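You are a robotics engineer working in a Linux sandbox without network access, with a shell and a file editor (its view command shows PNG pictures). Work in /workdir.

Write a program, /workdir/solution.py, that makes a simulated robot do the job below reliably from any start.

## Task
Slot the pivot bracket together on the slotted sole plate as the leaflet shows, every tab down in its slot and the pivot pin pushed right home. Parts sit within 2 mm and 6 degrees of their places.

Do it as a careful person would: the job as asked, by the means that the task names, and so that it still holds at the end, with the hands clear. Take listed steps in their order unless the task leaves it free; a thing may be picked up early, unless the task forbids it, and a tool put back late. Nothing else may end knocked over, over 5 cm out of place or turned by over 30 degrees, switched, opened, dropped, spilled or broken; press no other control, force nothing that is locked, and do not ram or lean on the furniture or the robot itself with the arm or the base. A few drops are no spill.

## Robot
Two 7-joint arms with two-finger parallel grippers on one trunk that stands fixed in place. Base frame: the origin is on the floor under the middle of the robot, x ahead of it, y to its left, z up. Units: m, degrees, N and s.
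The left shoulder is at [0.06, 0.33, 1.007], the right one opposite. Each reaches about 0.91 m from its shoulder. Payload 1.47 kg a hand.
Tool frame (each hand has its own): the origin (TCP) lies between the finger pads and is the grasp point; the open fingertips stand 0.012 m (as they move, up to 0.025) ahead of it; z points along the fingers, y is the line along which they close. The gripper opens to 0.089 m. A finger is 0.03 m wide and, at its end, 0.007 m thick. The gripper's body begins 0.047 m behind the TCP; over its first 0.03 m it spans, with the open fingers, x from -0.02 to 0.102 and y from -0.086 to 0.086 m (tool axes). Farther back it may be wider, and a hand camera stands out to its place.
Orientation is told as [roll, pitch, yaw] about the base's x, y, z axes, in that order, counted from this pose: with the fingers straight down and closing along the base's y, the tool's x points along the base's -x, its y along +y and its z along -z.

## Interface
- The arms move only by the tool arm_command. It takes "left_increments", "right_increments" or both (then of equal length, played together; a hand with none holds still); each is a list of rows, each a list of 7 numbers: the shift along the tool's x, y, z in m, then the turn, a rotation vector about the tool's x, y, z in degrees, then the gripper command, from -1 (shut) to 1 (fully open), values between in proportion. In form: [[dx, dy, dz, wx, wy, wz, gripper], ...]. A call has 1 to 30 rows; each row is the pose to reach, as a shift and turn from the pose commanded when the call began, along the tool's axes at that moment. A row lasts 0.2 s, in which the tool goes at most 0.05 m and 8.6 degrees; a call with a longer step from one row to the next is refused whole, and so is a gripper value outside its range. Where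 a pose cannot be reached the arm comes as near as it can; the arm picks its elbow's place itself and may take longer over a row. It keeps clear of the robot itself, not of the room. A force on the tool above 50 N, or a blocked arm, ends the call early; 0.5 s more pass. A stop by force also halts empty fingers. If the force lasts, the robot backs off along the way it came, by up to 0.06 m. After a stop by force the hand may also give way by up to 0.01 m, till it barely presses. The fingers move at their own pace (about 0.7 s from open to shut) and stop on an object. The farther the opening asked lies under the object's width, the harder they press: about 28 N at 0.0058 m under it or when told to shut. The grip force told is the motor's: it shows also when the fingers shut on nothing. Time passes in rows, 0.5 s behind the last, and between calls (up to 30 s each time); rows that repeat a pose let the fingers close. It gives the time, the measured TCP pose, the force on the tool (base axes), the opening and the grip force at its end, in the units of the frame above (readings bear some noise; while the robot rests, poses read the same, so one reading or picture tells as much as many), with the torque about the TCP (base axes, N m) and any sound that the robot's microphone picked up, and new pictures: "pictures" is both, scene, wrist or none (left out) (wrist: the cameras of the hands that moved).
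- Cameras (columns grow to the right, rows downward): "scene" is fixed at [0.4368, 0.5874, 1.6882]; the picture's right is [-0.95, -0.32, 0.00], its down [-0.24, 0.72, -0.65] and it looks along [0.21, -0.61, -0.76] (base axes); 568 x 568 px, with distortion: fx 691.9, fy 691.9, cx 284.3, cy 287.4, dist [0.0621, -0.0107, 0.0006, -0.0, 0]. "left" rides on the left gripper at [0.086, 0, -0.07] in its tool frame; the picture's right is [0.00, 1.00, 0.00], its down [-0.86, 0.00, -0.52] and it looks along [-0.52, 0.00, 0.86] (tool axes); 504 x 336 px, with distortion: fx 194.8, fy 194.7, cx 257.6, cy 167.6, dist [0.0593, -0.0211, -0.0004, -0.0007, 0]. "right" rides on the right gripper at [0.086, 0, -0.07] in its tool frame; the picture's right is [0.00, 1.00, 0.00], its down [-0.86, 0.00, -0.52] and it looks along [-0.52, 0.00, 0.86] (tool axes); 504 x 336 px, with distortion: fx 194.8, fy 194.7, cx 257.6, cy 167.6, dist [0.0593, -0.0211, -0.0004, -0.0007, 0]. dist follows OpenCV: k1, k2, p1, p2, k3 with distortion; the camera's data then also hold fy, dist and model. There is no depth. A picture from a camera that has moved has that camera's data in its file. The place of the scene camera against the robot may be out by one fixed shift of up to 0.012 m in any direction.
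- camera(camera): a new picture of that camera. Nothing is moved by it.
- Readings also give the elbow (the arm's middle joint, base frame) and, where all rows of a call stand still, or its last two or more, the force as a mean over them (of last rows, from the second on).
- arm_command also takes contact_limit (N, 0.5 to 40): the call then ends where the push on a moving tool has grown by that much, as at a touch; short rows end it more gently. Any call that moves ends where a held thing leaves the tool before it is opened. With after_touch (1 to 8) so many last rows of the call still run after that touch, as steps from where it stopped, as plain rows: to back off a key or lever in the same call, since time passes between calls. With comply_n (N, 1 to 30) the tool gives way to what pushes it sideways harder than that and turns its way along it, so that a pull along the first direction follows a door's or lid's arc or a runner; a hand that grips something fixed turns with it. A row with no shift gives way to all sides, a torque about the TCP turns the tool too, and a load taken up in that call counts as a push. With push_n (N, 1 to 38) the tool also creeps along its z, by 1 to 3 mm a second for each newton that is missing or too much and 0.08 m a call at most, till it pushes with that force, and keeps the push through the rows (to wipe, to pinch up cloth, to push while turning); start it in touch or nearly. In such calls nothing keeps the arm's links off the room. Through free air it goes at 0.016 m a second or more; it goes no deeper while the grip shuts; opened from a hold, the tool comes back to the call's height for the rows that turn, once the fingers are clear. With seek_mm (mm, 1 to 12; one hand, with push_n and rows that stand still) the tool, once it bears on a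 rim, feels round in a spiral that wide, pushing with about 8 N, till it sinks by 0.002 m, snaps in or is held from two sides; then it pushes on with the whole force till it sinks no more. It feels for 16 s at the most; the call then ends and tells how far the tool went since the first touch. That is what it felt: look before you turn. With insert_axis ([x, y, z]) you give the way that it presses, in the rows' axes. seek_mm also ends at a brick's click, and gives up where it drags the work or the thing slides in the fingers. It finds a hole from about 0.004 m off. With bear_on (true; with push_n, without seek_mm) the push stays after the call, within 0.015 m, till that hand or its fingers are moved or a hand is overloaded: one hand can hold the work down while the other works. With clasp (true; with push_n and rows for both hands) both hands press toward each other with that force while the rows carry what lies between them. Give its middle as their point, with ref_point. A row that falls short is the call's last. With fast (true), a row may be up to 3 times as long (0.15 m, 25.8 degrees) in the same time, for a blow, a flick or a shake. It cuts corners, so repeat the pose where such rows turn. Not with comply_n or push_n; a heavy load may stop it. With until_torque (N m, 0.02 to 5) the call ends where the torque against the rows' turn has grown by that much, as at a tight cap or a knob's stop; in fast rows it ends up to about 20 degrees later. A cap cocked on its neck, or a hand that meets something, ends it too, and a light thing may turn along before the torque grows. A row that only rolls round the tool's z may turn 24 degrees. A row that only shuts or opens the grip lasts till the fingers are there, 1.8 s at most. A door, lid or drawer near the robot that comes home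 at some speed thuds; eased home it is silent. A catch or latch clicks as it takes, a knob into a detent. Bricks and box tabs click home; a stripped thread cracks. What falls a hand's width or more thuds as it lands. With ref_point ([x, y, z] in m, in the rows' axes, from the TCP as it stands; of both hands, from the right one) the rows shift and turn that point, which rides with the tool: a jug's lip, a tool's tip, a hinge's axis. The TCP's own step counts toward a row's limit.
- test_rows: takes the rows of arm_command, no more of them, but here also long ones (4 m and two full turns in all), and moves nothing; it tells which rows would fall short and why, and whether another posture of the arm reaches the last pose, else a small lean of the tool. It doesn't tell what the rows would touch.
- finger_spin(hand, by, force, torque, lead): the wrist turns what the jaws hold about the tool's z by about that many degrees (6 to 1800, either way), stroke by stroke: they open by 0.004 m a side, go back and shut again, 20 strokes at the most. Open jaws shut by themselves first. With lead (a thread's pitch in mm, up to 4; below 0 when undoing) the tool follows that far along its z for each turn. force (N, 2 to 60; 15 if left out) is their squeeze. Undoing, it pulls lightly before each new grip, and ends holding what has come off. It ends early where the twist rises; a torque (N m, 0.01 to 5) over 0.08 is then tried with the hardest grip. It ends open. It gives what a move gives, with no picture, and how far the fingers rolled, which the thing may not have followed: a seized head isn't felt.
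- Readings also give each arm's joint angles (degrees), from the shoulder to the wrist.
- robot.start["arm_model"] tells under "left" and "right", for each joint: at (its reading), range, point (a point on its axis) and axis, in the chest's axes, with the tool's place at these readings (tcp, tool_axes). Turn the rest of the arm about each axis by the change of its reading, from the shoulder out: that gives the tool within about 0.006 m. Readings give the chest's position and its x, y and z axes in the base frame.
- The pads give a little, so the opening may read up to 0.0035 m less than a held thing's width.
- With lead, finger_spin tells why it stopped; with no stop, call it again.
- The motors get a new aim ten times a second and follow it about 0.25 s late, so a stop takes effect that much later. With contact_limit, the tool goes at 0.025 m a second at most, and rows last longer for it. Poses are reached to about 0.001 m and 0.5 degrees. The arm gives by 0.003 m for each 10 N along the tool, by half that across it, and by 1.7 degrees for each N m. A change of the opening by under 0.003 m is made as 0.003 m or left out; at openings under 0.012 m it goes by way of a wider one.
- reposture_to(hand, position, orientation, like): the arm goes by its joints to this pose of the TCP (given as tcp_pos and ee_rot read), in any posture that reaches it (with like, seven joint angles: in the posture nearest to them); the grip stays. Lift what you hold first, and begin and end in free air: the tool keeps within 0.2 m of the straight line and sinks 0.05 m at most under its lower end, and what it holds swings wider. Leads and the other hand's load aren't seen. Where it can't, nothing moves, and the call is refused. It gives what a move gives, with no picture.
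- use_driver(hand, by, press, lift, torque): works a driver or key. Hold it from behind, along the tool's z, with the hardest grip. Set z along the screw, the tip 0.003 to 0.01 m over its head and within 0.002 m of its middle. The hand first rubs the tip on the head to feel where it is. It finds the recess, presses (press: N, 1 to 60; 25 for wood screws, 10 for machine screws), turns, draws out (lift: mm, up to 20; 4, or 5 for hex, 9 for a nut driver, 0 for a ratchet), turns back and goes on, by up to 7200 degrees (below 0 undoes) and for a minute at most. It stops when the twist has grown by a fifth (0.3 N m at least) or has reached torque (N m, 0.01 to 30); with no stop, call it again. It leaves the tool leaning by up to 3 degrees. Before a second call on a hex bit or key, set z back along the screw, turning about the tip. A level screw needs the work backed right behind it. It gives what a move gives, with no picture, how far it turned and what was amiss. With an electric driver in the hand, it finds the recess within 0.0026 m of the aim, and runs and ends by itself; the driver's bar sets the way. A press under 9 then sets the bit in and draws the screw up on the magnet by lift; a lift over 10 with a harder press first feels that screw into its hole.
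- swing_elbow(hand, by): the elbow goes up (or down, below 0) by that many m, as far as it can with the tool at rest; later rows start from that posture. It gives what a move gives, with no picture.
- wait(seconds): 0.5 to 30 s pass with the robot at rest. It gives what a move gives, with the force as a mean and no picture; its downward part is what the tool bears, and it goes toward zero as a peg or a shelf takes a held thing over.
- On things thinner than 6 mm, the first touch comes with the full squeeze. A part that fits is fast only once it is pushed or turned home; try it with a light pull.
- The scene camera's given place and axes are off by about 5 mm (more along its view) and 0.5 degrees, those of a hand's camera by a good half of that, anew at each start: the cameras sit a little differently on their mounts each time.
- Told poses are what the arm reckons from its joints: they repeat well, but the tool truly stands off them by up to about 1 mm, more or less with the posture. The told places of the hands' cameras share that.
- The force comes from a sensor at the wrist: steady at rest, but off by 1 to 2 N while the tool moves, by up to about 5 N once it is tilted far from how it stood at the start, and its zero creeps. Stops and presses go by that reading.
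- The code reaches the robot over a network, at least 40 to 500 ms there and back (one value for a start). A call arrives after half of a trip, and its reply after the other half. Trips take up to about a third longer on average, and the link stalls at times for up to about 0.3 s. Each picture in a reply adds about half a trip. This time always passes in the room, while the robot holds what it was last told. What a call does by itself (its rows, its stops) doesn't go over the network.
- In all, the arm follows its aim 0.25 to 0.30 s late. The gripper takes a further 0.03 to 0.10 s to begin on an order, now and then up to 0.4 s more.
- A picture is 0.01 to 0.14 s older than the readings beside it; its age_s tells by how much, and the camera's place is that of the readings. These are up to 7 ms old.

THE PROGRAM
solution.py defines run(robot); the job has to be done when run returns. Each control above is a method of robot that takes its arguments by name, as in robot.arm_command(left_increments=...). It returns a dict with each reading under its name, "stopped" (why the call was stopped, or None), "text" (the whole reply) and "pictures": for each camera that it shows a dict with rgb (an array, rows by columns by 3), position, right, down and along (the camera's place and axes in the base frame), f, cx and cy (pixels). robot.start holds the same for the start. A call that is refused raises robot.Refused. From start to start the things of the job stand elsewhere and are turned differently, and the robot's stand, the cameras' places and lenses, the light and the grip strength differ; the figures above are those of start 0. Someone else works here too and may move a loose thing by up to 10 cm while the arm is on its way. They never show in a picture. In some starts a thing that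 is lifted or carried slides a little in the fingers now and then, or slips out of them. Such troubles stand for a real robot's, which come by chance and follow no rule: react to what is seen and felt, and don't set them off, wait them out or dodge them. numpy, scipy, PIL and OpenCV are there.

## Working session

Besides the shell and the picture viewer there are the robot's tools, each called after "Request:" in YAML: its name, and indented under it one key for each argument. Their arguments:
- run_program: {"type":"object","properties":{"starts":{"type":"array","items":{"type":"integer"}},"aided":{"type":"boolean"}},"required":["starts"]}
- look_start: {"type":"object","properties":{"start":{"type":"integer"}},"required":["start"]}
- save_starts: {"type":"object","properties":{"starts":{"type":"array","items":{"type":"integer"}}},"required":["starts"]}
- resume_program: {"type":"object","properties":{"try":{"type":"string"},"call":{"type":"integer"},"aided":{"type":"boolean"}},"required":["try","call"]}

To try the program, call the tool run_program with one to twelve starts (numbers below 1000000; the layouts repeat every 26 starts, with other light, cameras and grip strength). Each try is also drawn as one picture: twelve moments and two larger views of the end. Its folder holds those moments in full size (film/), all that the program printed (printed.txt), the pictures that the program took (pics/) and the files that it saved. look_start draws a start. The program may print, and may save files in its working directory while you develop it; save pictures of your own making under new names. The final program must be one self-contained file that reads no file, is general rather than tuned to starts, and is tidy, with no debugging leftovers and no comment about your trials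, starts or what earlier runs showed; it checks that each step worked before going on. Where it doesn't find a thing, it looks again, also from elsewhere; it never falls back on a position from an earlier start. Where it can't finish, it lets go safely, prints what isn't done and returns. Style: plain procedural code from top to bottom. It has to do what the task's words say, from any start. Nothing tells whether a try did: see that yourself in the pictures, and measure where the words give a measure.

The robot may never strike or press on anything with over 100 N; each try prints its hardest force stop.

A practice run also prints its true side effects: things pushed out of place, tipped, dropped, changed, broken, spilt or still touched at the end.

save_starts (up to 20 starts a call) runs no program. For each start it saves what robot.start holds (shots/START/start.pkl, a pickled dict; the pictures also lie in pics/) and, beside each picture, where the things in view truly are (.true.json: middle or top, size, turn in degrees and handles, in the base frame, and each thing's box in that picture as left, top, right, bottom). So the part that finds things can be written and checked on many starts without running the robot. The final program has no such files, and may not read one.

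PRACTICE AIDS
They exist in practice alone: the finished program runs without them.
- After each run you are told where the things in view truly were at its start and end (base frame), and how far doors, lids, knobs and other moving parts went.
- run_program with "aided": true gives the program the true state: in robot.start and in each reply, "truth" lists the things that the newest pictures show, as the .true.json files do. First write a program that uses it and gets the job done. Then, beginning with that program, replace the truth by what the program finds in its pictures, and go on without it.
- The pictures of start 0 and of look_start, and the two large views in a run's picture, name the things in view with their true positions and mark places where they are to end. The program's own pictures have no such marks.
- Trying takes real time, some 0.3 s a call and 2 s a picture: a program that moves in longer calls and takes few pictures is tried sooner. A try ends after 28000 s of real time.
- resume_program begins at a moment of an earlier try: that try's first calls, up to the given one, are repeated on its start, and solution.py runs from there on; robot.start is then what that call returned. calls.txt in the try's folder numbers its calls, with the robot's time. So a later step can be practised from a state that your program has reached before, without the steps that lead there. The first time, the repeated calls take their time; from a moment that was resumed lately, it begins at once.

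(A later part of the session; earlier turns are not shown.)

```bash
cd /workdir; python3 - <<'E'
import json,pickle
for s in range(26):
    d=json.load(open(f'shots/{s}/pics/000_scene.true.json'))
    st=pickle.load(open(f'shots/{s}/start.pkl','rb'))
    print('---',s,st['left_tcp_pos'],st['left_ee_rot'],st['right_tcp_pos'],st['right_ee_rot'],st['pictures']['scene']['position'],st['pictures']['scene']['f'],st['pictures']['scene']['rgb'].shape,st['pictures']['left']['f'],st['pictures']['left']['rgb'].shape, st['chest position'])
    for t in sorted(d['things'],key=lambda t:t['name']):
        print('   ',t['name'][:14],t['centre'],t['size'],t['yaw'],t['tilt'])
E
```

```text
--- 0 [0.4118, 0.5222, 1.0536] [0.1, 0.0, 0.2] [0.3819, -0.2614, 1.058] [-0.1, 0.0, 0.0] [0.4368 0.5874 1.6882] 691.9 (568, 568, 3) 194.8 (336, 504, 3) [0.0001, 0.0, 1.007]
    blue stop pin [0.587, 0.516, 0.768] [0.024, 0.024, 0.047] -90.0 0
    blue stop pin [0.587, 0.46, 0.768] [0.024, 0.024, 0.047] -90.0 0
    long rib [0.71, 0.195, 0.771] [0.16, 0.005, 0.05] -90.0 0
    long rib [0.76, 0.195, 0.771] [0.16, 0.005, 0.05] -90.0 0
    narrow deck pl [0.67, -0.29, 0.765] [0.15, 0.06, 0.006] -90.0 0
    orange star kn [0.57, 0.585, 0.754] [0.039, 0.034, 0.028] 0.0 0
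    pivot pin [0.584, -0.29, 0.764] [0.024, 0.024, 0.092] 0.0 90
    round-topped c [0.765, -0.247, 0.799] [0.052, 0.005, 0.106] -90.0 0
    round-topped c [0.765, -0.333, 0.799] [0.052, 0.005, 0.106] -90.0 0
    sloped cross r [0.61, 0.195, 0.769] [0.116, 0.005, 0.045] -90.0 0
    sloped cross r [0.66, 0.195, 0.769] [0.116, 0.005, 0.045] -90.0 0
    slotted sole p [0.733, -0.075, 0.743] [0.22, 0.14, 0.006] -100.0 0
    threaded weld  [0.586, 0.064, 0.75] [0.024, 0.024, 0.02] 154.0 0
    threaded weld  [0.612, -0.049, 0.75] [0.024, 0.024, 0.02] 84.0 0
    threaded weld  [0.555, -0.119, 0.75] [0.024, 0.024, 0.02] -117.0 0
    threaded weld  [0.557, -0.165, 0.75] [0.024, 0.024, 0.02] 4.0 0
--- 1 [0.4612, 0.0396, 1.016] [0.0, 0.0, 0.0] [0.4722, -0.3899, 1.0071] [0.0, 0.0, 0.0] [0.2125 0.5387 1.3414] 602.6 (568, 568, 3) 194.8 (336, 504, 3) [-0.0, -0.0001, 1.0069]
    blue stop pin [0.587, 0.354, 0.768] [0.024, 0.024, 0.047] -90.0 0
    blue stop pin [0.643, 0.354, 0.768] [0.024, 0.024, 0.047] -90.0 0
    long rib [0.71, 0.145, 0.771] [0.16, 0.005, 0.05] -90.0 0
    long rib [0.76, 0.145, 0.771] [0.16, 0.005, 0.05] -90.0 0
    narrow deck pl [0.67, -0.34, 0.765] [0.15, 0.06, 0.006] -90.0 0
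    pivot pin [0.584, -0.34, 0.764] [0.024, 0.024, 0.092] 0.0 90
    round-topped c [0.765, -0.297, 0.799] [0.052, 0.005, 0.106] -90.0 0
    round-topped c [0.765, -0.383, 0.799] [0.052, 0.005, 0.106] -90.0 0
    sloped cross r [0.61, 0.145, 0.769] [0.116, 0.005, 0.045] -90.0 0
    sloped cross r [0.66, 0.145, 0.769] [0.116, 0.005, 0.045] -90.0 0
    slotted sole p [0.687, -0.093, 0.743] [0.22, 0.14, 0.006] 93.0 0
    threaded weld  [0.797, 0.06, 0.75] [0.024, 0.024, 0.02] 103.0 0
    threaded weld  [0.58, -0.076, 0.75] [0.024, 0.024, 0.02] 3.0 0
    threaded weld  [0.544, 0.038, 0.75] [0.024, 0.024, 0.02] 19.0 0
    threaded weld  [0.832, -0.441, 0.75] [0.024, 0.024, 0.02] 148.0 0
--- 2 [0.3763, 0.5758, 1.0647] [0.0, 0.0, 0.0] [0.4843, -0.2259, 1.008] [0.0, -0.1, 0.1] [0.1469 0.5334 1.6573] 677.1 (568, 568, 3) 194.8 (336, 504, 3) [-0.0, 0.0, 1.007]
    blue stop pin [0.587, 0.566, 0.768] [0.024, 0.024, 0.047] -90.0 0
    blue stop pin [0.587, 0.51, 0.768] [0.024, 0.024, 0.047] -90.0 0
    long rib [0.71, 0.245, 0.771] [0.16, 0.005, 0.05] -90.0 0
    long rib [0.76, 0.245, 0.771] [0.16, 0.005, 0.05] -90.0 0
    narrow deck pl [0.67, -0.24, 0.765] [0.15, 0.06, 0.006] -90.0 0
    orange star kn [0.57, 0.635, 0.754] [0.039, 0.034, 0.028] 0.0 0
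    pivot pin [0.584, -0.24, 0.764] [0.024, 0.024, 0.092] 0.0 90
    round-topped c [0.765, -0.197, 0.799] [0.052, 0.005, 0.106] -90.0 0
    round-topped c [0.765, -0.283, 0.799] [0.052, 0.005, 0.106] -90.0 0
    sloped cross r [0.61, 0.245, 0.769] [0.116, 0.005, 0.045] -90.0 0
    sloped cross r [0.66, 0.245, 0.769] [0.116, 0.005, 0.045] -90.0 0
    slotted sole p [0.702, 0.016, 0.743] [0.22, 0.14, 0.006] -173.0 0
    threaded weld  [0.6, -0.157, 0.75] [0.024, 0.024, 0.02] -133.0 0
    threaded weld  [0.546, 0.335, 0.75] [0.024, 0.024, 0.02] 154.0 0
    threaded weld  [0.803, -0.2, 0.75] [0.024, 0.024, 0.02] 176.0 0
    threaded weld  [0.679, -0.108, 0.75] [0.024, 0.024, 0.02] -91.0 0
--- 3 [0.4565, 0.0746, 1.037] [0.0, 0.1, 0.0] [0.426, -0.3224, 1.0671] [0.0, 0.0, 0.0] [0.3606 0.515  1.442 ] 615.5 (568, 568, 3) 194.8 (336, 504, 3) [0.0001, -0.0, 1.007]
    blue stop pin [0.587, 0.404, 0.768] [0.024, 0.024, 0.047] -90.0 0
    long rib [0.71, 0.195, 0.771] [0.16, 0.005, 0.05] -90.0 0
    long rib [0.76, 0.195, 0.771] [0.16, 0.005, 0.05] -90.0 0
    narrow deck pl [0.67, -0.29, 0.765] [0.15, 0.06, 0.006] -90.0 0
    pivot pin [0.584, -0.29, 0.764] [0.024, 0.024, 0.092] 0.0 90
    round-topped c [0.765, -0.247, 0.799] [0.052, 0.005, 0.106] -90.0 0
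    round-topped c [0.765, -0.333, 0.799] [0.052, 0.005, 0.106] -90.0 0
    sloped cross r [0.61, 0.195, 0.769] [0.116, 0.005, 0.045] -90.0 0
    sloped cross r [0.66, 0.195, 0.769] [0.116, 0.005, 0.045] -90.0 0
    slotted sole p [0.717, -0.051, 0.743] [0.22, 0.14, 0.006] -91.0 0
    threaded weld  [0.571, -0.2, 0.75] [0.024, 0.024, 0.02] 84.0 0
    threaded weld  [0.821, 0.052, 0.75] [0.024, 0.024, 0.02] -135.0 0
    threaded weld  [0.569, 0.056, 0.75] [0.024, 0.024, 0.02] 58.0 0
    threaded weld  [0.576, -0.032, 0.75] [0.024, 0.024, 0.02] 118.0 0
--- 4 [0.512, 0.0892, 1.0016] [0.0, 0.0, 0.0] [0.468, -0.4006, 1.0684] [0.0, 0.0, 0.0] [ 0.4629 -0.1392  1.7339] 576.7 (568, 568, 3) 194.8 (336, 504, 3) [0.0003, 0.0002, 1.0071]
    blue stop pin [0.587, 0.354, 0.768] [0.024, 0.024, 0.047] -90.0 0
    blue stop pin [0.643, 0.354, 0.768] [0.024, 0.024, 0.047] -90.0 0
    blue stop pin [0.587, 0.41, 0.768] [0.024, 0.024, 0.047] -90.0 0
    long rib [0.71, 0.145, 0.771] [0.16, 0.005, 0.05] -90.0 0
    long rib [0.76, 0.145, 0.771] [0.16, 0.005, 0.05] -90.0 0
    narrow deck pl [0.67, -0.34, 0.765] [0.15, 0.06, 0.006] -90.0 0
    pivot pin [0.584, -0.34, 0.764] [0.024, 0.024, 0.092] 0.0 90
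    round-topped c [0.765, -0.297, 0.799] [0.052, 0.005, 0.106] -90.0 0
    round-topped c [0.765, -0.383, 0.799] [0.052, 0.005, 0.106] -90.0 0
    sloped cross r [0.61, 0.145, 0.769] [0.116, 0.005, 0.045] -90.0 0
    sloped cross r [0.66, 0.145, 0.769] [0.116, 0.005, 0.045] -90.0 0
    slotted sole p [0.7, -0.12, 0.743] [0.22, 0.14, 0.006] 68.0 0
    threaded weld  [0.544, -0.235, 0.75] [0.024, 0.024, 0.02] -105.0 0
    threaded weld  [0.55, 0.108, 0.75] [0.024, 0.024, 0.02] -34.0 0
    threaded weld  [0.558, -0.013, 0.75] [0.024, 0.024, 0.02] -173.0 0
    threaded weld  [0.632, 0.04, 0.75] [0.024, 0.024, 0.02] -119.0 0
--- 5 [0.4585, 0.0633, 0.9886] [0.0, 0.0, 0.0] [0.4106, -0.3009, 1.0509] [0.0, 0.0, 0.0] [0.1419 0.7492 1.7005] 759.0 (568, 568, 3) 194.8 (336, 504, 3) [-0.0001, 0.0001, 1.0071]
    long rib [0.71, 0.245, 0.771] [0.16, 0.005, 0.05] -90.0 0
    long rib [0.76, 0.245, 0.771] [0.16, 0.005, 0.05] -90.0 0
    narrow deck pl [0.67, -0.24, 0.765] [0.15, 0.06, 0.006] -90.0 0
    pivot pin [0.584, -0.24, 0.764] [0.024, 0.024, 0.092] 0.0 90
    round-topped c [0.765, -0.197, 0.799] [0.052, 0.005, 0.106] -90.0 0
    round-topped c [0.765, -0.283, 0.799] [0.052, 0.005, 0.106] -90.0 0
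    sloped cross r [0.61, 0.245, 0.769] [0.116, 0.005, 0.045] -90.0 0
    sloped cross r [0.66, 0.245, 0.769] [0.116, 0.005, 0.045] -90.0 0
    slotted sole p [0.687, 0.018, 0.743] [0.22, 0.14, 0.006] -97.0 0
    threaded weld  [0.813, 0.133, 0.75] [0.024, 0.024, 0.02] -102.0 0
    threaded weld  [0.562, -0.132, 0.75] [0.024, 0.024, 0.02] -5.0 0
    threaded weld  [0.558, -0.083, 0.75] [0.024, 0.024, 0.02] -180.0 0
    threaded weld  [0.823, -0.079, 0.75] [0.024, 0.024, 0.02] -161.0 0
--- 6 [0.4975, 0.0141, 0.9778] [0.0, -0.1, 0.1] [0.5217, -0.3524, 1.012] [0.0, 0.0, 0.0] [-0.1943  0.8587  1.1198] 759.0 (568, 568, 3) 194.8 (336, 504, 3) [-0.0001, -0.0, 1.0071]
    long rib [0.71, 0.195, 0.771] [0.16, 0.005, 0.05] -90.0 0
    long rib [0.76, 0.195, 0.771] [0.16, 0.005, 0.05] -90.0 0
    narrow deck pl [0.67, -0.29, 0.765] [0.15, 0.06, 0.006] -90.0 0
    pivot pin [0.584, -0.29, 0.764] [0.024, 0.024, 0.092] 0.0 90
    round-topped c [0.765, -0.247, 0.799] [0.052, 0.005, 0.106] -90.0 0
    round-topped c [0.765, -0.333, 0.799] [0.052, 0.005, 0.106] -90.0 0
    sloped cross r [0.61, 0.195, 0.769] [0.116, 0.005, 0.045] -90.0 0
    sloped cross r [0.66, 0.195, 0.769] [0.116, 0.005, 0.045] -90.0 0
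    slotted sole p [0.676, -0.064, 0.743] [0.22, 0.14, 0.006] -92.0 0
    threaded weld  [0.543, 0.166, 0.75] [0.024, 0.024, 0.02] -3.0 0
    threaded weld  [0.566, -0.144, 0.75] [0.024, 0.024, 0.02] -179.0 0
    threaded weld  [0.545, -0.038, 0.75] [0.024, 0.024, 0.02] 2.0 0
    threaded weld  [0.563, 0.036, 0.75] [0.024, 0.024, 0.02] 74.0 0
--- 7 [0.5992, 0.2037, 0.9752] [0.0, 0.1, -0.2] [0.4409, -0.301, 1.0123] [0.0, 0.0, 0.0] [ 0.3968 -0.2235  1.6672] 519.5 (568, 568, 3) 194.8 (336, 504, 3) [0.0001, -0.0, 1.0069]
    blue stop pin [0.587, 0.454, 0.768] [0.024, 0.024, 0.047] -90.0 0
    blue stop pin [0.643, 0.454, 0.768] [0.024, 0.024, 0.047] -90.0 0
    blue stop pin [0.587, 0.51, 0.768] [0.024, 0.024, 0.047] -90.0 0
    long rib [0.71, 0.245, 0.771] [0.16, 0.005, 0.05] -90.0 0
    long rib [0.76, 0.245, 0.771] [0.16, 0.005, 0.05] -90.0 0
    narrow deck pl [0.67, -0.24, 0.765] [0.15, 0.06, 0.006] -90.0 0
    pivot pin [0.584, -0.24, 0.764] [0.024, 0.024, 0.092] 0.0 90
    round-topped c [0.765, -0.197, 0.799] [0.052, 0.005, 0.106] -90.0 0
    round-topped c [0.765, -0.283, 0.799] [0.052, 0.005, 0.106] -90.0 0
    sloped cross r [0.61, 0.245, 0.769] [0.116, 0.005, 0.045] -90.0 0
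    sloped cross r [0.66, 0.245, 0.769] [0.116, 0.005, 0.045] -90.0 0
    slotted sole p [0.692, 0.03, 0.743] [0.22, 0.14, 0.006] -91.0 0
    threaded weld  [0.545, -0.092, 0.75] [0.024, 0.024, 0.02] -90.0 0
    threaded weld  [0.549, 0.087, 0.75] [0.024, 0.024, 0.02] -31.0 0
    threaded weld  [0.816, -0.068, 0.75] [0.024, 0.024, 0.02] 63.0 0
    threaded weld  [0.56, -0.148, 0.75] [0.024, 0.024, 0.02] 148.0 0
--- 8 [0.4216, 0.5026, 1.014] [0.0, 0.0, 0.0] [0.4208, -0.3635, 1.0092] [0.0, 0.0, 0.0] [0.3564 0.5717 1.674 ] 702.3 (568, 568, 3) 194.8 (336, 504, 3) [-0.0001, 0.0001, 1.0069]
    blue stop pin [0.587, 0.466, 0.768] [0.024, 0.024, 0.047] -90.0 0
    blue stop pin [0.587, 0.41, 0.768] [0.024, 0.024, 0.047] -90.0 0
    long rib [0.71, 0.145, 0.771] [0.16, 0.005, 0.05] -90.0 0
    long rib [0.76, 0.145, 0.771] [0.16, 0.005, 0.05] -90.0 0
    narrow deck pl [0.67, -0.34, 0.765] [0.15, 0.06, 0.006] -90.0 0
    orange star kn [0.57, 0.535, 0.754] [0.039, 0.034, 0.028] 0.0 0
    pivot pin [0.584, -0.34, 0.764] [0.024, 0.024, 0.092] 0.0 90
    round-topped c [0.765, -0.297, 0.799] [0.052, 0.005, 0.106] -90.0 0
    round-topped c [0.765, -0.383, 0.799] [0.052, 0.005, 0.106] -90.0 0
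    sloped cross r [0.61, 0.145, 0.769] [0.116, 0.005, 0.045] -90.0 0
    sloped cross r [0.66, 0.145, 0.769] [0.116, 0.005, 0.045] -90.0 0
    slotted sole p [0.745, -0.098, 0.743] [0.22, 0.14, 0.006] 159.0 0
    threaded weld  [0.841, 0.104, 0.75] [0.024, 0.024, 0.02] -43.0 0
    threaded weld  [0.549, -0.084, 0.75] [0.024, 0.024, 0.02] 99.0 0
    threaded weld  [0.625, -0.49, 0.75] [0.024, 0.024, 0.02] -22.0 0
    threaded weld  [0.566, -0.019, 0.75] [0.024, 0.024, 0.02] -137.0 0
--- 9 [0.5084, 0.1704, 0.9775] [0.0, 0.0, 0.0] [0.4038, -0.2258, 1.0538] [-0.1, 0.0, 0.1] [0.4717 0.1227 1.7597] 402.7 (568, 568, 3) 194.8 (336, 504, 3) [0.0, 0.0001, 1.0069]
    blue stop pin [0.587, 0.404, 0.768] [0.024, 0.024, 0.047] -90.0 0
    blue stop pin [0.643, 0.404, 0.768] [0.024, 0.024, 0.047] -90.0 0
    blue stop pin [0.587, 0.46, 0.768] [0.024, 0.024, 0.047] -90.0 0
    long rib [0.71, 0.195, 0.771] [0.16, 0.005, 0.05] -90.0 0
    long rib [0.76, 0.195, 0.771] [0.16, 0.005, 0.05] -90.0 0
    narrow deck pl [0.67, -0.29, 0.765] [0.15, 0.06, 0.006] -90.0 0
    pivot pin [0.584, -0.29, 0.764] [0.024, 0.024, 0.092] 0.0 90
    round-topped c [0.765, -0.247, 0.799] [0.052, 0.005, 0.106] -90.0 0
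    round-topped c [0.765, -0.333, 0.799] [0.052, 0.005, 0.106] -90.0 0
    sloped cross r [0.61, 0.195, 0.769] [0.116, 0.005, 0.045] -90.0 0
    sloped cross r [0.66, 0.195, 0.769] [0.116, 0.005, 0.045] -90.0 0
    slotted sole p [0.697, -0.056, 0.743] [0.22, 0.14, 0.006] -113.0 0
    threaded weld  [0.555, -0.166, 0.75] [0.024, 0.024, 0.02] -13.0 0
    threaded weld  [0.543, 0.284, 0.75] [0.024, 0.024, 0.02] -133.0 0
    threaded weld  [0.516, -0.116, 0.75] [0.024, 0.024, 0.02] 25.0 0
    threaded weld  [0.535, -0.004, 0.75] [0.024, 0.024, 0.02] 132.0 0
--- 10 [0.4623, 0.0235, 1.0376] [0.0, 0.0, 0.0] [0.4748, -0.3973, 0.9971] [-0.1, -0.1, 0.1] [0.5087 0.5863 1.3304] 564.2 (568, 568, 3) 194.8 (336, 504, 3) [-0.0, -0.0, 1.007]
    blue stop pin [0.587, 0.304, 0.768] [0.024, 0.024, 0.047] -90.0 0
    blue stop pin [0.643, 0.304, 0.768] [0.024, 0.024, 0.047] -90.0 0
    blue stop pin [0.587, 0.36, 0.768] [0.024, 0.024, 0.047] -90.0 0
    long rib [0.71, 0.095, 0.771] [0.16, 0.005, 0.05] -90.0 0
    long rib [0.76, 0.095, 0.771] [0.16, 0.005, 0.05] -90.0 0
    narrow deck pl [0.67, -0.39, 0.765] [0.15, 0.06, 0.006] -90.0 0
    pivot pin [0.584, -0.39, 0.764] [0.024, 0.024, 0.092] 0.0 90
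    round-topped c [0.765, -0.347, 0.799] [0.052, 0.005, 0.106] -90.0 0
    round-topped c [0.765, -0.433, 0.799] [0.052, 0.005, 0.106] -90.0 0
    sloped cross r [0.61, 0.095, 0.769] [0.116, 0.005, 0.045] -90.0 0
    sloped cross r [0.66, 0.095, 0.769] [0.116, 0.005, 0.045] -90.0 0
    slotted sole p [0.714, -0.141, 0.743] [0.22, 0.14, 0.006] -71.0 0
    threaded weld  [0.877, 0.073, 0.75] [0.024, 0.024, 0.02] 32.0 0
    threaded weld  [0.555, -0.21, 0.75] [0.024, 0.024, 0.02] 69.0 0
    threaded weld  [0.557, 0.155, 0.75] [0.024, 0.024, 0.02] -48.0 0
    threaded weld  [0.572, -0.272, 0.75] [0.024, 0.024, 0.02] -100.0 0
--- 11 [0.5269, 0.0904, 0.9732] [0.0, 0.0, 0.0] [0.4829, -0.4438, 1.0326] [0.1, 0.0, 0.0] [ 0.4544 -0.2619  1.7542] 681.9 (568, 568, 3) 194.8 (336, 504, 3) [-0.0001, 0.0, 1.007]
    blue stop pin [0.587, 0.404, 0.768] [0.024, 0.024, 0.047] -90.0 0
    blue stop pin [0.643, 0.404, 0.768] [0.024, 0.024, 0.047] -90.0 0
    blue stop pin [0.587, 0.46, 0.768] [0.024, 0.024, 0.047] -90.0 0
    long rib [0.71, 0.195, 0.771] [0.16, 0.005, 0.05] -90.0 0
    long rib [0.76, 0.195, 0.771] [0.16, 0.005, 0.05] -90.0 0
    narrow deck pl [0.67, -0.29, 0.765] [0.15, 0.06, 0.006] -90.0 0
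    pivot pin [0.584, -0.29, 0.764] [0.024, 0.024, 0.092] 0.0 90
    round-topped c [0.765, -0.247, 0.799] [0.052, 0.005, 0.106] -90.0 0
    round-topped c [0.765, -0.333, 0.799] [0.052, 0.005, 0.106] -90.0 0
    sloped cross r [0.61, 0.195, 0.769] [0.116, 0.005, 0.045] -90.0 0
    sloped cross r [0.66, 0.195, 0.769] [0.116, 0.005, 0.045] -90.0 0
    slotted sole p [0.728, -0.058, 0.743] [0.22, 0.14, 0.006] -73.0 0
    threaded weld  [0.725, 0.305, 0.75] [0.024, 0.024, 0.02] -107.0 0
    threaded weld  [0.554, -0.093, 0.75] [0.024, 0.024, 0.02] -62.0 0
    threaded weld  [0.564, -0.205, 0.75] [0.024, 0.024, 0.02] 36.0 0
    threaded weld  [0.596, -0.411, 0.75] [0.024, 0.024, 0.02] 116.0 0
--- 12 [0.3954, 0.5488, 1.0746] [0.0, 0.0, 0.0] [0.4428, -0.2996, 1.0237] [0.1, -0.1, -0.1] [0.2778 0.5864 1.6754] 726.1 (568, 568, 3) 194.8 (336, 504, 3) [0.0, 0.0, 1.007]
    blue stop pin [0.587, 0.516, 0.768] [0.024, 0.024, 0.047] -90.0 0
    blue stop pin [0.587, 0.46, 0.768] [0.024, 0.024, 0.047] -90.0 0
    long rib [0.71, 0.195, 0.771] [0.16, 0.005, 0.05] -90.0 0
< truncated lines 200-213 >
....0, 1.0072]
    blue stop pin [0.587, 0.516, 0.768] [0.024, 0.024, 0.047] -90.0 0
    blue stop pin [0.587, 0.46, 0.768] [0.024, 0.024, 0.047] -90.0 0
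    long rib [0.71, 0.195, 0.771] [0.16, 0.005, 0.05] -90.0 0
    long rib [0.76, 0.195, 0.771] [0.16, 0.005, 0.05] -90.0 0
    narrow deck pl [0.67, -0.29, 0.765] [0.15, 0.06, 0.006] -90.0 0
    orange star kn [0.57, 0.585, 0.754] [0.039, 0.034, 0.028] 0.0 0
    pivot pin [0.584, -0.29, 0.764] [0.024, 0.024, 0.092] 0.0 90
    round-topped c [0.765, -0.247, 0.799] [0.052, 0.005, 0.106] -90.0 0
    round-topped c [0.765, -0.333, 0.799] [0.052, 0.005, 0.106] -90.0 0
    sloped cross r [0.61, 0.195, 0.769] [0.116, 0.005, 0.045] -90.0 0
    sloped cross r [0.66, 0.195, 0.769] [0.116, 0.005, 0.045] -90.0 0
    slotted sole p [0.7, -0.047, 0.743] [0.22, 0.14, 0.006] -86.0 0
    threaded weld  [0.588, -0.024, 0.75] [0.024, 0.024, 0.02] 139.0 0
    threaded weld  [0.804, 0.117, 0.75] [0.024, 0.024, 0.02] 143.0 0
    threaded weld  [0.572, -0.163, 0.75] [0.024, 0.024, 0.02] -124.0 0
    threaded weld  [0.562, 0.082, 0.75] [0.024, 0.024, 0.02] 78.0 0
--- 14 [0.4194, 0.5064, 1.0613] [0.0, 0.0, 0.0] [0.3753, -0.2706, 1.0877] [0.0, 0.0, 0.0] [0.3086 0.5093 1.6967] 731.4 (568, 568, 3) 194.8 (336, 504, 3) [0.0, 0.0001, 1.007]
    blue stop pin [0.587, 0.466, 0.768] [0.024, 0.024, 0.047] -90.0 0
    blue stop pin [0.587, 0.41, 0.768] [0.024, 0.024, 0.047] -90.0 0
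    long rib [0.71, 0.145, 0.771] [0.16, 0.005, 0.05] -90.0 0
    long rib [0.76, 0.145, 0.771] [0.16, 0.005, 0.05] -90.0 0
    narrow deck pl [0.67, -0.34, 0.765] [0.15, 0.06, 0.006] -90.0 0
    orange star kn [0.57, 0.535, 0.754] [0.039, 0.034, 0.028] 0.0 0
    pivot pin [0.584, -0.34, 0.764] [0.024, 0.024, 0.092] 0.0 90
    round-topped c [0.765, -0.297, 0.799] [0.052, 0.005, 0.106] -90.0 0
    round-topped c [0.765, -0.383, 0.799] [0.052, 0.005, 0.106] -90.0 0
    sloped cross r [0.61, 0.145, 0.769] [0.116, 0.005, 0.045] -90.0 0
    sloped cross r [0.66, 0.145, 0.769] [0.116, 0.005, 0.045] -90.0 0
    slotted sole p [0.741, -0.087, 0.743] [0.22, 0.14, 0.006] -150.0 0
    threaded weld  [0.547, 0.135, 0.75] [0.024, 0.024, 0.02] 37.0 0
    threaded weld  [0.548, -0.043, 0.75] [0.024, 0.024, 0.02] 159.0 0
    threaded weld  [0.586, -0.235, 0.75] [0.024, 0.024, 0.02] -95.0 0
    threaded weld  [0.578, -0.192, 0.75] [0.024, 0.024, 0.02] 85.0 0
--- 15 [0.4612, 0.0385, 1.0161] [0.0, -0.1, 0.0] [0.5442, -0.3436, 1.0279] [0.0, -0.1, 0.1] [0.2085 0.7382 1.6918] 759.0 (568, 568, 3) 194.8 (336, 504, 3) [0.0001, 0.0, 1.0069]
    long rib [0.71, 0.195, 0.771] [0.16, 0.005, 0.05] -90.0 0
    long rib [0.76, 0.195, 0.771] [0.16, 0.005, 0.05] -90.0 0
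    narrow deck pl [0.67, -0.29, 0.765] [0.15, 0.06, 0.006] -90.0 0
    pivot pin [0.584, -0.29, 0.764] [0.024, 0.024, 0.092] 0.0 90
    round-topped c [0.765, -0.247, 0.799] [0.052, 0.005, 0.106] -90.0 0
    round-topped c [0.765, -0.333, 0.799] [0.052, 0.005, 0.106] -90.0 0
    sloped cross r [0.61, 0.195, 0.769] [0.116, 0.005, 0.045] -90.0 0
    sloped cross r [0.66, 0.195, 0.769] [0.116, 0.005, 0.045] -90.0 0
    slotted sole p [0.686, -0.065, 0.743] [0.22, 0.14, 0.006] -106.0 0
    threaded weld  [0.826, -0.152, 0.75] [0.024, 0.024, 0.02] 133.0 0
    threaded weld  [0.547, 0.027, 0.75] [0.024, 0.024, 0.02] 161.0 0
    threaded weld  [0.528, -0.216, 0.75] [0.024, 0.024, 0.02] -32.0 0
    threaded weld  [0.644, -0.412, 0.75] [0.024, 0.024, 0.02] -44.0 0
--- 16 [0.3889, 0.049, 1.0826] [0.0, 0.1, 0.0] [0.4568, -0.2791, 0.9846] [0.0, 0.0, 0.0] [0.4787 0.469  1.5303] 552.7 (568, 568, 3) 194.8 (336, 504, 3) [-0.0, -0.0001, 1.0069]
    long rib [0.71, 0.195, 0.771] [0.16, 0.005, 0.05] -90.0 0
    long rib [0.76, 0.195, 0.771] [0.16, 0.005, 0.05] -90.0 0
    narrow deck pl [0.67, -0.29, 0.765] [0.15, 0.06, 0.006] -90.0 0
    pivot pin [0.584, -0.29, 0.764] [0.024, 0.024, 0.092] 0.0 90
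    round-topped c [0.765, -0.247, 0.799] [0.052, 0.005, 0.106] -90.0 0
    round-topped c [0.765, -0.333, 0.799] [0.052, 0.005, 0.106] -90.0 0
    sloped cross r [0.61, 0.195, 0.769] [0.116, 0.005, 0.045] -90.0 0
    sloped cross r [0.66, 0.195, 0.769] [0.116, 0.005, 0.045] -90.0 0
    slotted sole p [0.712, -0.048, 0.743] [0.22, 0.14, 0.006] -96.0 0
    threaded weld  [0.551, 0.01, 0.75] [0.024, 0.024, 0.02] -37.0 0
    threaded weld  [0.596, 0.077, 0.75] [0.024, 0.024, 0.02] 7.0 0
    threaded weld  [0.823, -0.157, 0.75] [0.024, 0.024, 0.02] 102.0 0
    threaded weld  [0.547, -0.079, 0.75] [0.024, 0.024, 0.02] -30.0 0
--- 17 [0.5062, 0.5896, 0.9758] [0.0, 0.0, 0.0] [0.4629, -0.3709, 0.9951] [0.1, 0.0, 0.0] [0.4431 0.0846 1.8559] 644.9 (568, 568, 3) 194.8 (336, 504, 3) [0.0001, -0.0001, 1.0071]
    blue stop pin [0.587, 0.516, 0.768] [0.024, 0.024, 0.047] -90.0 0
    long rib [0.71, 0.195, 0.771] [0.16, 0.005, 0.05] -90.0 0
    long rib [0.76, 0.195, 0.771] [0.16, 0.005, 0.05] -90.0 0
    narrow deck pl [0.67, -0.29, 0.765] [0.15, 0.06, 0.006] -90.0 0
    orange star kn [0.57, 0.585, 0.754] [0.039, 0.034, 0.028] 0.0 0
    pivot pin [0.584, -0.29, 0.764] [0.024, 0.024, 0.092] 0.0 90
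    red spacer blo [0.575, 0.684, 0.75] [0.097, 0.04, 0.02] -90.0 0
    round-topped c [0.765, -0.247, 0.799] [0.052, 0.005, 0.106] -90.0 0
    round-topped c [0.765, -0.333, 0.799] [0.052, 0.005, 0.106] -90.0 0
    sloped cross r [0.61, 0.195, 0.769] [0.116, 0.005, 0.045] -90.0 0
    sloped cross r [0.66, 0.195, 0.769] [0.116, 0.005, 0.045] -90.0 0
    slotted sole p [0.713, -0.06, 0.743] [0.22, 0.14, 0.006] -92.0 0
    threaded weld  [0.651, 0.3, 0.75] [0.024, 0.024, 0.02] 152.0 0
    threaded weld  [0.861, 0.002, 0.75] [0.024, 0.024, 0.02] -86.0 0
    threaded weld  [0.6, -0.187, 0.75] [0.024, 0.024, 0.02] 68.0 0
    threaded weld  [0.587, -0.133, 0.75] [0.024, 0.024, 0.02] -112.0 0
--- 18 [0.4091, 0.5277, 1.0567] [0.2, -0.1, -0.1] [0.4254, -0.3546, 1.0187] [0.0, 0.0, 0.0] [0.1713 0.6957 1.968 ] 759.0 (568, 568, 3) 194.8 (336, 504, 3) [-0.0, 0.0001, 1.0069]
    blue stop pin [0.587, 0.516, 0.768] [0.024, 0.024, 0.047] -90.0 0
    blue stop pin [0.587, 0.46, 0.768] [0.024, 0.024, 0.047] -90.0 0
    long rib [0.71, 0.195, 0.771] [0.16, 0.005, 0.05] -90.0 0
    long rib [0.76, 0.195, 0.771] [0.16, 0.005, 0.05] -90.0 0
    narrow deck pl [0.67, -0.29, 0.765] [0.15, 0.06, 0.006] -90.0 0
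    orange star kn [0.57, 0.585, 0.754] [0.039, 0.034, 0.028] 0.0 0
    pivot pin [0.584, -0.29, 0.764] [0.024, 0.024, 0.092] 0.0 90
    round-topped c [0.765, -0.247, 0.799] [0.052, 0.005, 0.106] -90.0 0
    round-topped c [0.765, -0.333, 0.799] [0.052, 0.005, 0.106] -90.0 0
    sloped cross r [0.61, 0.195, 0.769] [0.116, 0.005, 0.045] -90.0 0
    sloped cross r [0.66, 0.195, 0.769] [0.116, 0.005, 0.045] -90.0 0
    slotted sole p [0.7, -0.016, 0.743] [0.22, 0.14, 0.006] -91.0 0
    threaded weld  [0.558, 0.162, 0.75] [0.024, 0.024, 0.02] -43.0 0
    threaded weld  [0.583, -0.07, 0.75] [0.024, 0.024, 0.02] 179.0 0
    threaded weld  [0.815, -0.166, 0.75] [0.024, 0.024, 0.02] 11.0 0
    threaded weld  [0.817, -0.33, 0.75] [0.024, 0.024, 0.02] 44.0 0
--- 19 [0.4182, 0.5092, 1.0634] [0.0, 0.0, 0.0] [0.4298, -0.3062, 1.0086] [0.0, 0.0, 0.0] [0.039  0.6383 1.3839] 588.6 (568, 568, 3) 194.8 (336, 504, 3) [-0.0002, 0.0001, 1.0068]
    blue stop pin [0.587, 0.516, 0.768] [0.024, 0.024, 0.047] -90.0 0
    blue stop pin [0.587, 0.46, 0.768] [0.024, 0.024, 0.047] -90.0 0
    long rib [0.71, 0.195, 0.771] [0.16, 0.005, 0.05] -90.0 0
    long rib [0.76, 0.195, 0.771] [0.16, 0.005, 0.05] -90.0 0
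    narrow deck pl [0.67, -0.29, 0.765] [0.15, 0.06, 0.006] -90.0 0
    orange star kn [0.57, 0.585, 0.754] [0.039, 0.034, 0.028] 0.0 0
    pivot pin [0.584, -0.29, 0.764] [0.024, 0.024, 0.092] 0.0 90
    round-topped c [0.765, -0.247, 0.799] [0.052, 0.005, 0.106] -90.0 0
    round-topped c [0.765, -0.333, 0.799] [0.052, 0.005, 0.106] -90.0 0
    sloped cross r [0.61, 0.195, 0.769] [0.116, 0.005, 0.045] -90.0 0
    sloped cross r [0.66, 0.195, 0.769] [0.116, 0.005, 0.045] -90.0 0
    slotted sole p [0.697, -0.044, 0.743] [0.22, 0.14, 0.006] 99.0 0
    threaded weld  [0.827, 0.24, 0.75] [0.024, 0.024, 0.02] -128.0 0
    threaded weld  [0.729, -0.279, 0.75] [0.024, 0.024, 0.02] -145.0 0
    threaded weld  [0.546, 0.19, 0.75] [0.024, 0.024, 0.02] -122.0 0
    threaded weld  [0.565, -0.032, 0.75] [0.024, 0.024, 0.02] -126.0 0
--- 20 [0.4576, 0.0657, 1.0284] [0.0, 0.1, 0.0] [0.5108, -0.3369, 1.032] [0.0, 0.0, 0.0] [0.4065 0.5051 1.5219] 546.6 (568, 568, 3) 194.8 (336, 504, 3) [-0.0, 0.0001, 1.007]
    blue stop pin [0.587, 0.404, 0.768] [0.024, 0.024, 0.047] -90.0 0
    long rib [0.71, 0.195, 0.771] [0.16, 0.005, 0.05] -90.0 0
    long rib [0.76, 0.195, 0.771] [0.16, 0.005, 0.05] -90.0 0
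    narrow deck pl [0.67, -0.29, 0.765] [0.15, 0.06, 0.006] -90.0 0
    pivot pin [0.584, -0.29, 0.764] [0.024, 0.024, 0.092] 0.0 90
    round-topped c [0.765, -0.247, 0.799] [0.052, 0.005, 0.106] -90.0 0
    round-topped c [0.765, -0.333, 0.799] [0.052, 0.005, 0.106] -90.0 0
    sloped cross r [0.61, 0.195, 0.769] [0.116, 0.005, 0.045] -90.0 0
    sloped cross r [0.66, 0.195, 0.769] [0.116, 0.005, 0.045] -90.0 0
    slotted sole p [0.715, -0.028, 0.743] [0.22, 0.14, 0.006] -84.0 0
    threaded weld  [0.538, 0.089, 0.75] [0.024, 0.024, 0.02] 170.0 0
    threaded weld  [0.588, 0.073, 0.75] [0.024, 0.024, 0.02] 180.0 0
    threaded weld  [0.842, -0.103, 0.75] [0.024, 0.024, 0.02] -170.0 0
    threaded weld  [0.555, -0.101, 0.75] [0.024, 0.024, 0.02] 14.0 0
--- 21 [0.4612, 0.0421, 0.9854] [0.0, 0.0, 0.0] [0.4609, -0.2695, 1.0171] [-0.1, 0.0, 0.1] [0.3784 0.567  1.3662] 609.0 (568, 568, 3) 194.8 (336, 504, 3) [0.0001, -0.0002, 1.007]
    blue stop pin [0.587, 0.404, 0.768] [0.024, 0.024, 0.047] -90.0 0
    long rib [0.71, 0.195, 0.771] [0.16, 0.005, 0.05] -90.0 0
    long rib [0.76, 0.195, 0.771] [0.16, 0.005, 0.05] -90.0 0
    narrow deck pl [0.67, -0.29, 0.765] [0.15, 0.06, 0.006] -90.0 0
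    pivot pin [0.584, -0.29, 0.764] [0.024, 0.024, 0.092] 0.0 90
    round-topped c [0.765, -0.247, 0.799] [0.052, 0.005, 0.106] -90.0 0
    round-topped c [0.765, -0.333, 0.799] [0.052, 0.005, 0.106] -90.0 0
    sloped cross r [0.61, 0.195, 0.769] [0.116, 0.005, 0.045] -90.0 0
    sloped cross r [0.66, 0.195, 0.769] [0.116, 0.005, 0.045] -90.0 0
    slotted sole p [0.654, -0.064, 0.743] [0.22, 0.14, 0.006] 10.0 0
    threaded weld  [0.839, -0.216, 0.75] [0.024, 0.024, 0.02] 10.0 0
    threaded weld  [0.697, 0.083, 0.75] [0.024, 0.024, 0.02] -176.0 0
    threaded weld  [0.832, -0.074, 0.75] [0.024, 0.024, 0.02] 35.0 0
    threaded weld  [0.604, 0.077, 0.75] [0.024, 0.024, 0.02] -3.0 0
--- 22 [0.4615, 0.0277, 1.0206] [0.0, 0.0, 0.0] [0.4277, -0.3789, 1.083] [0.1, -0.1, 0.0] [0.2388 0.5445 1.385 ] 591.6 (568, 568, 3) 194.8 (336, 504, 3) [-0.0, -0.0001, 1.007]
    long rib [0.71, 0.195, 0.771] [0.16, 0.005, 0.05] -90.0 0
    long rib [0.76, 0.195, 0.771] [0.16, 0.005, 0.05] -90.0 0
    narrow deck pl [0.67, -0.29, 0.765] [0.15, 0.06, 0.006] -90.0 0
    pivot pin [0.584, -0.29, 0.764] [0.024, 0.024, 0.092] 0.0 90
    round-topped c [0.765, -0.247, 0.799] [0.052, 0.005, 0.106] -90.0 0
    round-topped c [0.765, -0.333, 0.799] [0.052, 0.005, 0.106] -90.0 0
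    sloped cross r [0.61, 0.195, 0.769] [0.116, 0.005, 0.045] -90.0 0
    sloped cross r [0.66, 0.195, 0.769] [0.116, 0.005, 0.045] -90.0 0
    slotted sole p [0.738, -0.084, 0.743] [0.22, 0.14, 0.006] -81.0 0
    threaded weld  [0.579, -0.042, 0.75] [0.024, 0.024, 0.02] -128.0 0
    threaded weld  [0.56, 0.006, 0.75] [0.024, 0.024, 0.02] -3.0 0
    threaded weld  [0.866, -0.152, 0.75] [0.024, 0.024, 0.02] 0.0 0
    threaded weld  [0.728, 0.076, 0.75] [0.024, 0.024, 0.02] -176.0 0
--- 23 [0.4624, 0.0273, 1.0403] [0.0, -0.1, -0.1] [0.4609, -0.3781, 1.0089] [0.0, 0.0, 0.0] [0.2511 0.6651 1.3435] 506.9 (568, 568, 3) 194.8 (336, 504, 3) [-0.0001, 0.0002, 1.0069]
    long rib [0.71, 0.195, 0.771] [0.16, 0.005, 0.05] -90.0 0
    long rib [0.76, 0.195, 0.771] [0.16, 0.005, 0.05] -90.0 0
    narrow deck pl [0.67, -0.29, 0.765] [0.15, 0.06, 0.006] -90.0 0
    pivot pin [0.584, -0.29, 0.764] [0.024, 0.024, 0.092] 0.0 90
    round-topped c [0.765, -0.247, 0.799] [0.052, 0.005, 0.106] -90.0 0
    round-topped c [0.765, -0.333, 0.799] [0.052, 0.005, 0.106] -90.0 0
    sloped cross r [0.61, 0.195, 0.769] [0.116, 0.005, 0.045] -90.0 0
    sloped cross r [0.66, 0.195, 0.769] [0.116, 0.005, 0.045] -90.0 0
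    slotted sole p [0.715, -0.064, 0.743] [0.22, 0.14, 0.006] 151.0 0
    threaded weld  [0.878, 0.268, 0.75] [0.024, 0.024, 0.02] 165.0 0
    threaded weld  [0.55, -0.201, 0.75] [0.024, 0.024, 0.02] -120.0 0
    threaded weld  [0.611, 0.082, 0.75] [0.024, 0.024, 0.02] 17.0 0
    threaded weld  [0.55, 0.081, 0.75] [0.024, 0.024, 0.02] 59.0 0
--- 24 [0.458, 0.0653, 1.023] [0.0, 0.0, 0.0] [0.4329, -0.3117, 1.012] [0.0, 0.2, 0.0] [-0.0297  1.0107  1.9079] 759.0 (568, 568, 3) 194.8 (336, 504, 3) [0.0001, -0.0001, 1.0071]
    blue stop pin [0.587, 0.404, 0.768] [0.024, 0.024, 0.047] -90.0 0
    long rib [0.71, 0.195, 0.771] [0.16, 0.005, 0.05] -90.0 0
    long rib [0.76, 0.195, 0.771] [0.16, 0.005, 0.05] -90.0 0
    narrow deck pl [0.67, -0.29, 0.765] [0.15, 0.06, 0.006] -90.0 0
    pivot pin [0.584, -0.29, 0.764] [0.024, 0.024, 0.092] 0.0 90
    round-topped c [0.765, -0.247, 0.799] [0.052, 0.005, 0.106] -90.0 0
    round-topped c [0.765, -0.333, 0.799] [0.052, 0.005, 0.106] -90.0 0
    sloped cross r [0.61, 0.195, 0.769] [0.116, 0.005, 0.045] -90.0 0
    sloped cross r [0.66, 0.195, 0.769] [0.116, 0.005, 0.045] -90.0 0
    slotted sole p [0.708, -0.039, 0.743] [0.22, 0.14, 0.006] 3.0 0
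    threaded weld  [0.646, 0.305, 0.75] [0.024, 0.024, 0.02] 75.0 0
    threaded weld  [0.61, -0.164, 0.75] [0.024, 0.024, 0.02] 118.0 0
    threaded weld  [0.552, -0.011, 0.75] [0.024, 0.024, 0.02] -127.0 0
    threaded weld  [0.561, 0.079, 0.75] [0.024, 0.024, 0.02] 128.0 0
--- 25 [0.5087, 0.0308, 1.003] [0.1, -0.1, 0.0] [0.5366, -0.3835, 0.9947] [0.0, -0.1, 0.1] [0.2822 0.8012 1.6194] 759.0 (568, 568, 3) 194.8 (336, 504, 3) [0.0001, -0.0001, 1.0071]
    blue stop pin [0.587, 0.404, 0.768] [0.024, 0.024, 0.047] -90.0 0
    long rib [0.71, 0.195, 0.771] [0.16, 0.005, 0.05] -90.0 0
    long rib [0.76, 0.195, 0.771] [0.16, 0.005, 0.05] -90.0 0
    narrow deck pl [0.67, -0.29, 0.765] [0.15, 0.06, 0.006] -90.0 0
    pivot pin [0.584, -0.29, 0.764] [0.024, 0.024, 0.092] 0.0 90
    round-topped c [0.765, -0.247, 0.799] [0.052, 0.005, 0.106] -90.0 0
    round-topped c [0.765, -0.333, 0.799] [0.052, 0.005, 0.106] -90.0 0
    sloped cross r [0.61, 0.195, 0.769] [0.116, 0.005, 0.045] -90.0 0
    sloped cross r [0.66, 0.195, 0.769] [0.116, 0.005, 0.045] -90.0 0
    slotted sole p [0.73, -0.071, 0.743] [0.22, 0.14, 0.006] -102.0 0
    threaded weld  [0.567, 0.008, 0.75] [0.024, 0.024, 0.02] 166.0 0
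    threaded weld  [0.599, -0.049, 0.75] [0.024, 0.024, 0.02] 89.0 0
    threaded weld  [0.538, 0.194, 0.75] [0.024, 0.024, 0.02] -111.0 0
    threaded weld  [0.859, 0.018, 0.75] [0.024, 0.024, 0.02] 121.0 0
```

```bash
cd /workdir; mkdir -p v; python3 - <<'E'
import cv2,numpy as np
ims=[cv2.imread(f'shots/{s}/pics/000_scene.png') for s in (1,4,7,9,10,21)]
cv2.imwrite('v/m.png',np.vstack([np.hstack(ims[:3]),np.hstack(ims[3:])]))
E
```

```text
(no output)
```

View /workdir/v/m.png

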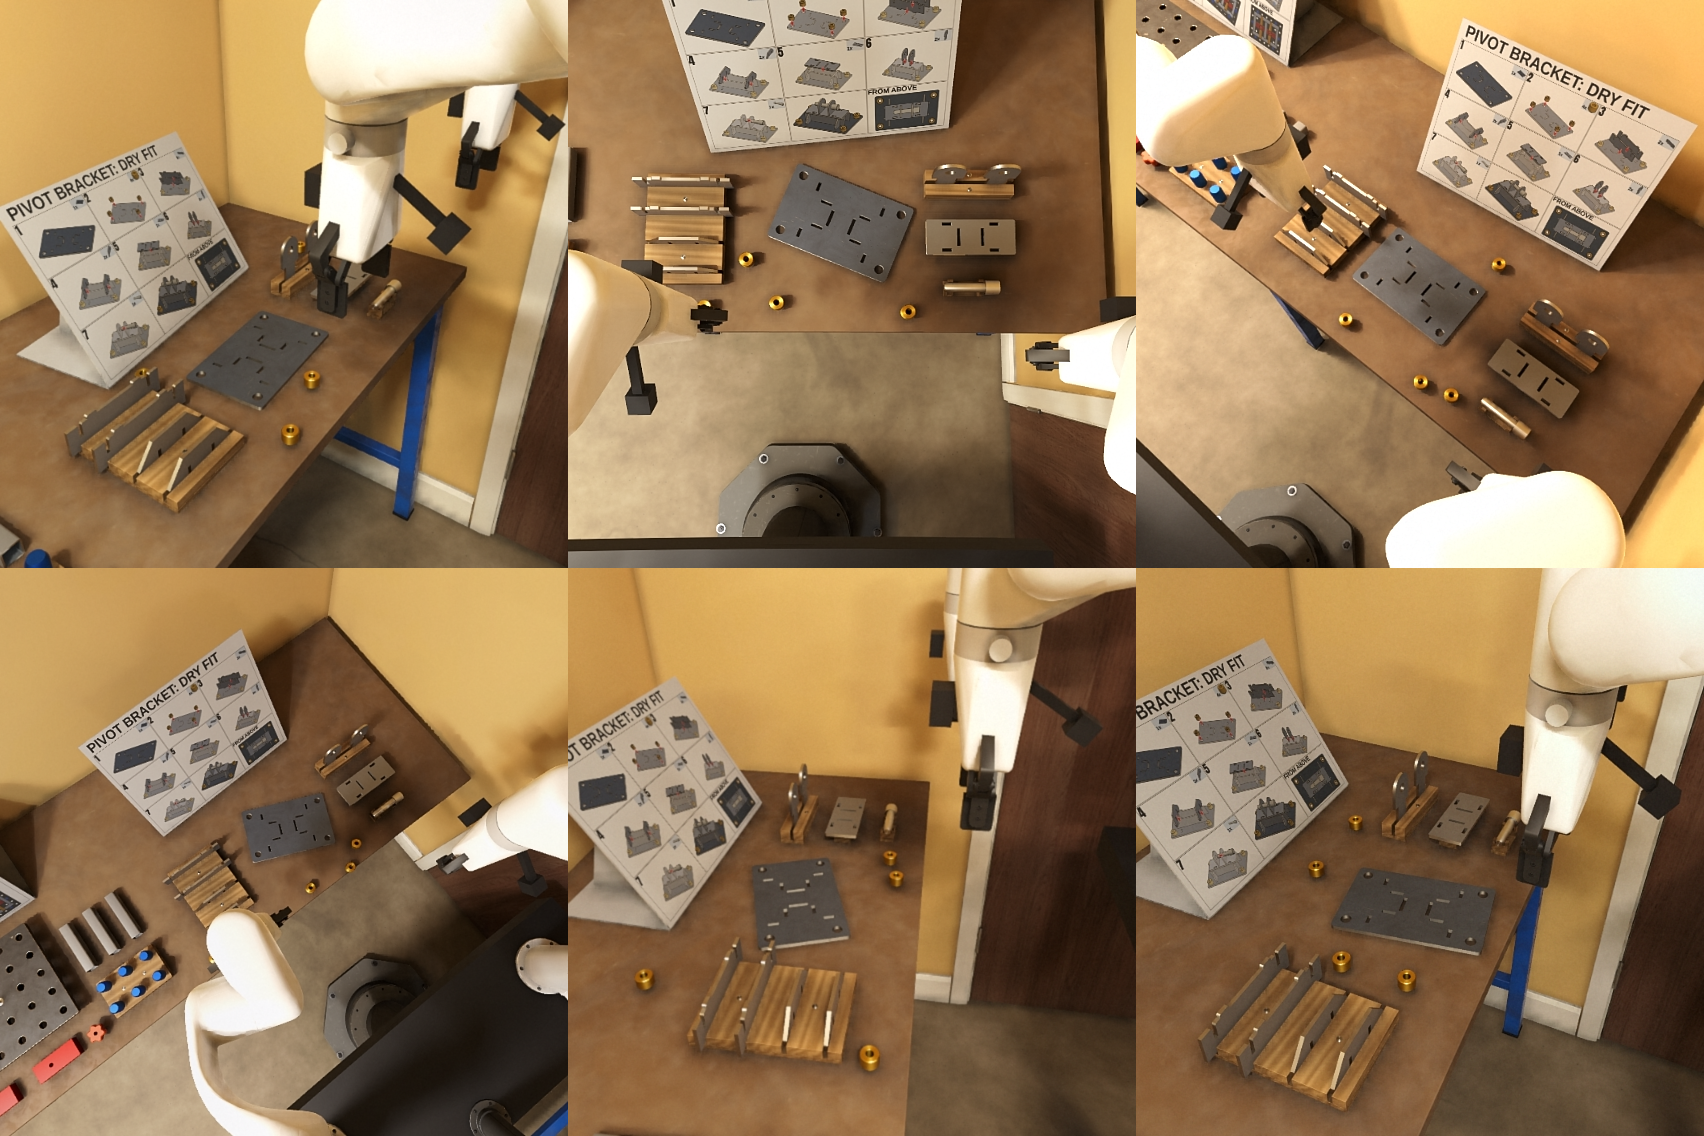

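```bash
cd /workdir; cat > dev.py <<'E'
import numpy as np, cv2, json, pickle
def loadpic(png):
    d=json.load(open(png[:-4]+'.json'))
    for k in ('position','right','down','along','dist'): d[k]=np.array(d[k],float)
    d['rgb']=cv2.imread(png)[:,:,::-1].copy()
    return d
def KR(p):
    K=np.array([[p['f'],0,p['cx']],[0,p.get('fy',p['f']),p['cy']],[0,0,1]])
    R=np.array([p['right'],p['down'],p['along']],float)
    u,_,vt=np.linalg.svd(R)
    return K,u@vt
def proj(p,P):
    K,R=KR(p); P=np.asarray(P,float); sh=P.shape[:-1]
    Q=(P.reshape(-1,3)-p['position'])@R.T
    x,y=Q[:,0]/Q[:,2],Q[:,1]/Q[:,2]; k1,k2,p1,p2,k3=p['dist']; r2=x*x+y*y
    g=1+k1*r2+k2*r2*r2+k3*r2**3
    xd=x*g+2*p1*x*y+p2*(r2+2*x*x); yd=y*g+p1*(r2+2*y*y)+2*p2*x*y
    return np.stack([K[0,0]*xd+K[0,2],K[1,1]*yd+K[1,2]],-1).reshape(sh+(2,))
def rays(p,uv):
    K,R=KR(p)
    n=cv2.undistortPointsIter(np.asarray(uv,float).reshape(-1,1,2),K,p['dist'],None,None,(3,50,1e-10)).reshape(-1,2)
    d=np.c_[n,np.ones(len(n))]@R
    return d/np.linalg.norm(d,axis=1)[:,None]
def onz(p,uv,z):
    d=rays(p,uv); return p['position']+d*((z-p['position'][2])/d[:,2])[:,None]
def rect(p,o,ex,ey,w,h,res):
    u,v=np.meshgrid((np.arange(int(w/res))+.5)*res-w/2,(np.arange(int(h/res))+.5)*res-h/2)
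    P=np.asarray(o)+u[...,None]*np.asarray(ex)+v[...,None]*np.asarray(ey)
    m=proj(p,P).astype(np.float32)
    return cv2.remap(p['rgb'],m[...,0],m[...,1],cv2.INTER_CUBIC)
def save(n,im): cv2.imwrite(n,np.ascontiguousarray(im[:,:,::-1]) if im.ndim==3 else im)
E
python3 - <<'E'
from dev import *
from scipy.optimize import least_squares
for s,c in ((7,[(1417-1136,171),(1601-1136,270),(1694-1136,125),(1462-1136,18)]),(1,[(107,388),(248,268),(176,132),(-20,205)]),(9,[(165,835-568),(286,737-568),(242,630-568),(79,748-568)])):
    p=loadpic(f'shots/{s}/pics/000_scene.png')
    b=onz(p,c[:2],0.742); print(s,b,np.linalg.norm(b[0]-b[1]))
    e=(b[1]-b[0])/np.linalg.norm(b[1]-b[0])
    d=rays(p,c[2:3])[0]; t=((b[1]-p['position'])@e)/(d@e); top=p['position']+t*d; print(top,np.linalg.norm(top-b[1]))
E
```

```text
7 [[ 0.90218663  0.18487005  0.742     ]
 [ 0.94332714 -0.23842698  0.742     ]] 0.4252915710790861
[ 1.17027057 -0.2163702   0.92632094] 0.29319623091730834
1 [[ 0.83264711  0.09377479  0.742     ]
 [ 0.88153156 -0.32846825  0.742     ]] 0.4250633815712262
[ 1.03148643 -0.31110749  1.00384007] 0.30223845002941013
9 [[ 0.87609397  0.2057201   0.742     ]
 [ 0.9082313  -0.2130718   0.742     ]] 0.42002316840021936
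[ 1.05216726 -0.20202641  0.9998037 ] 0.2954696369773032
```

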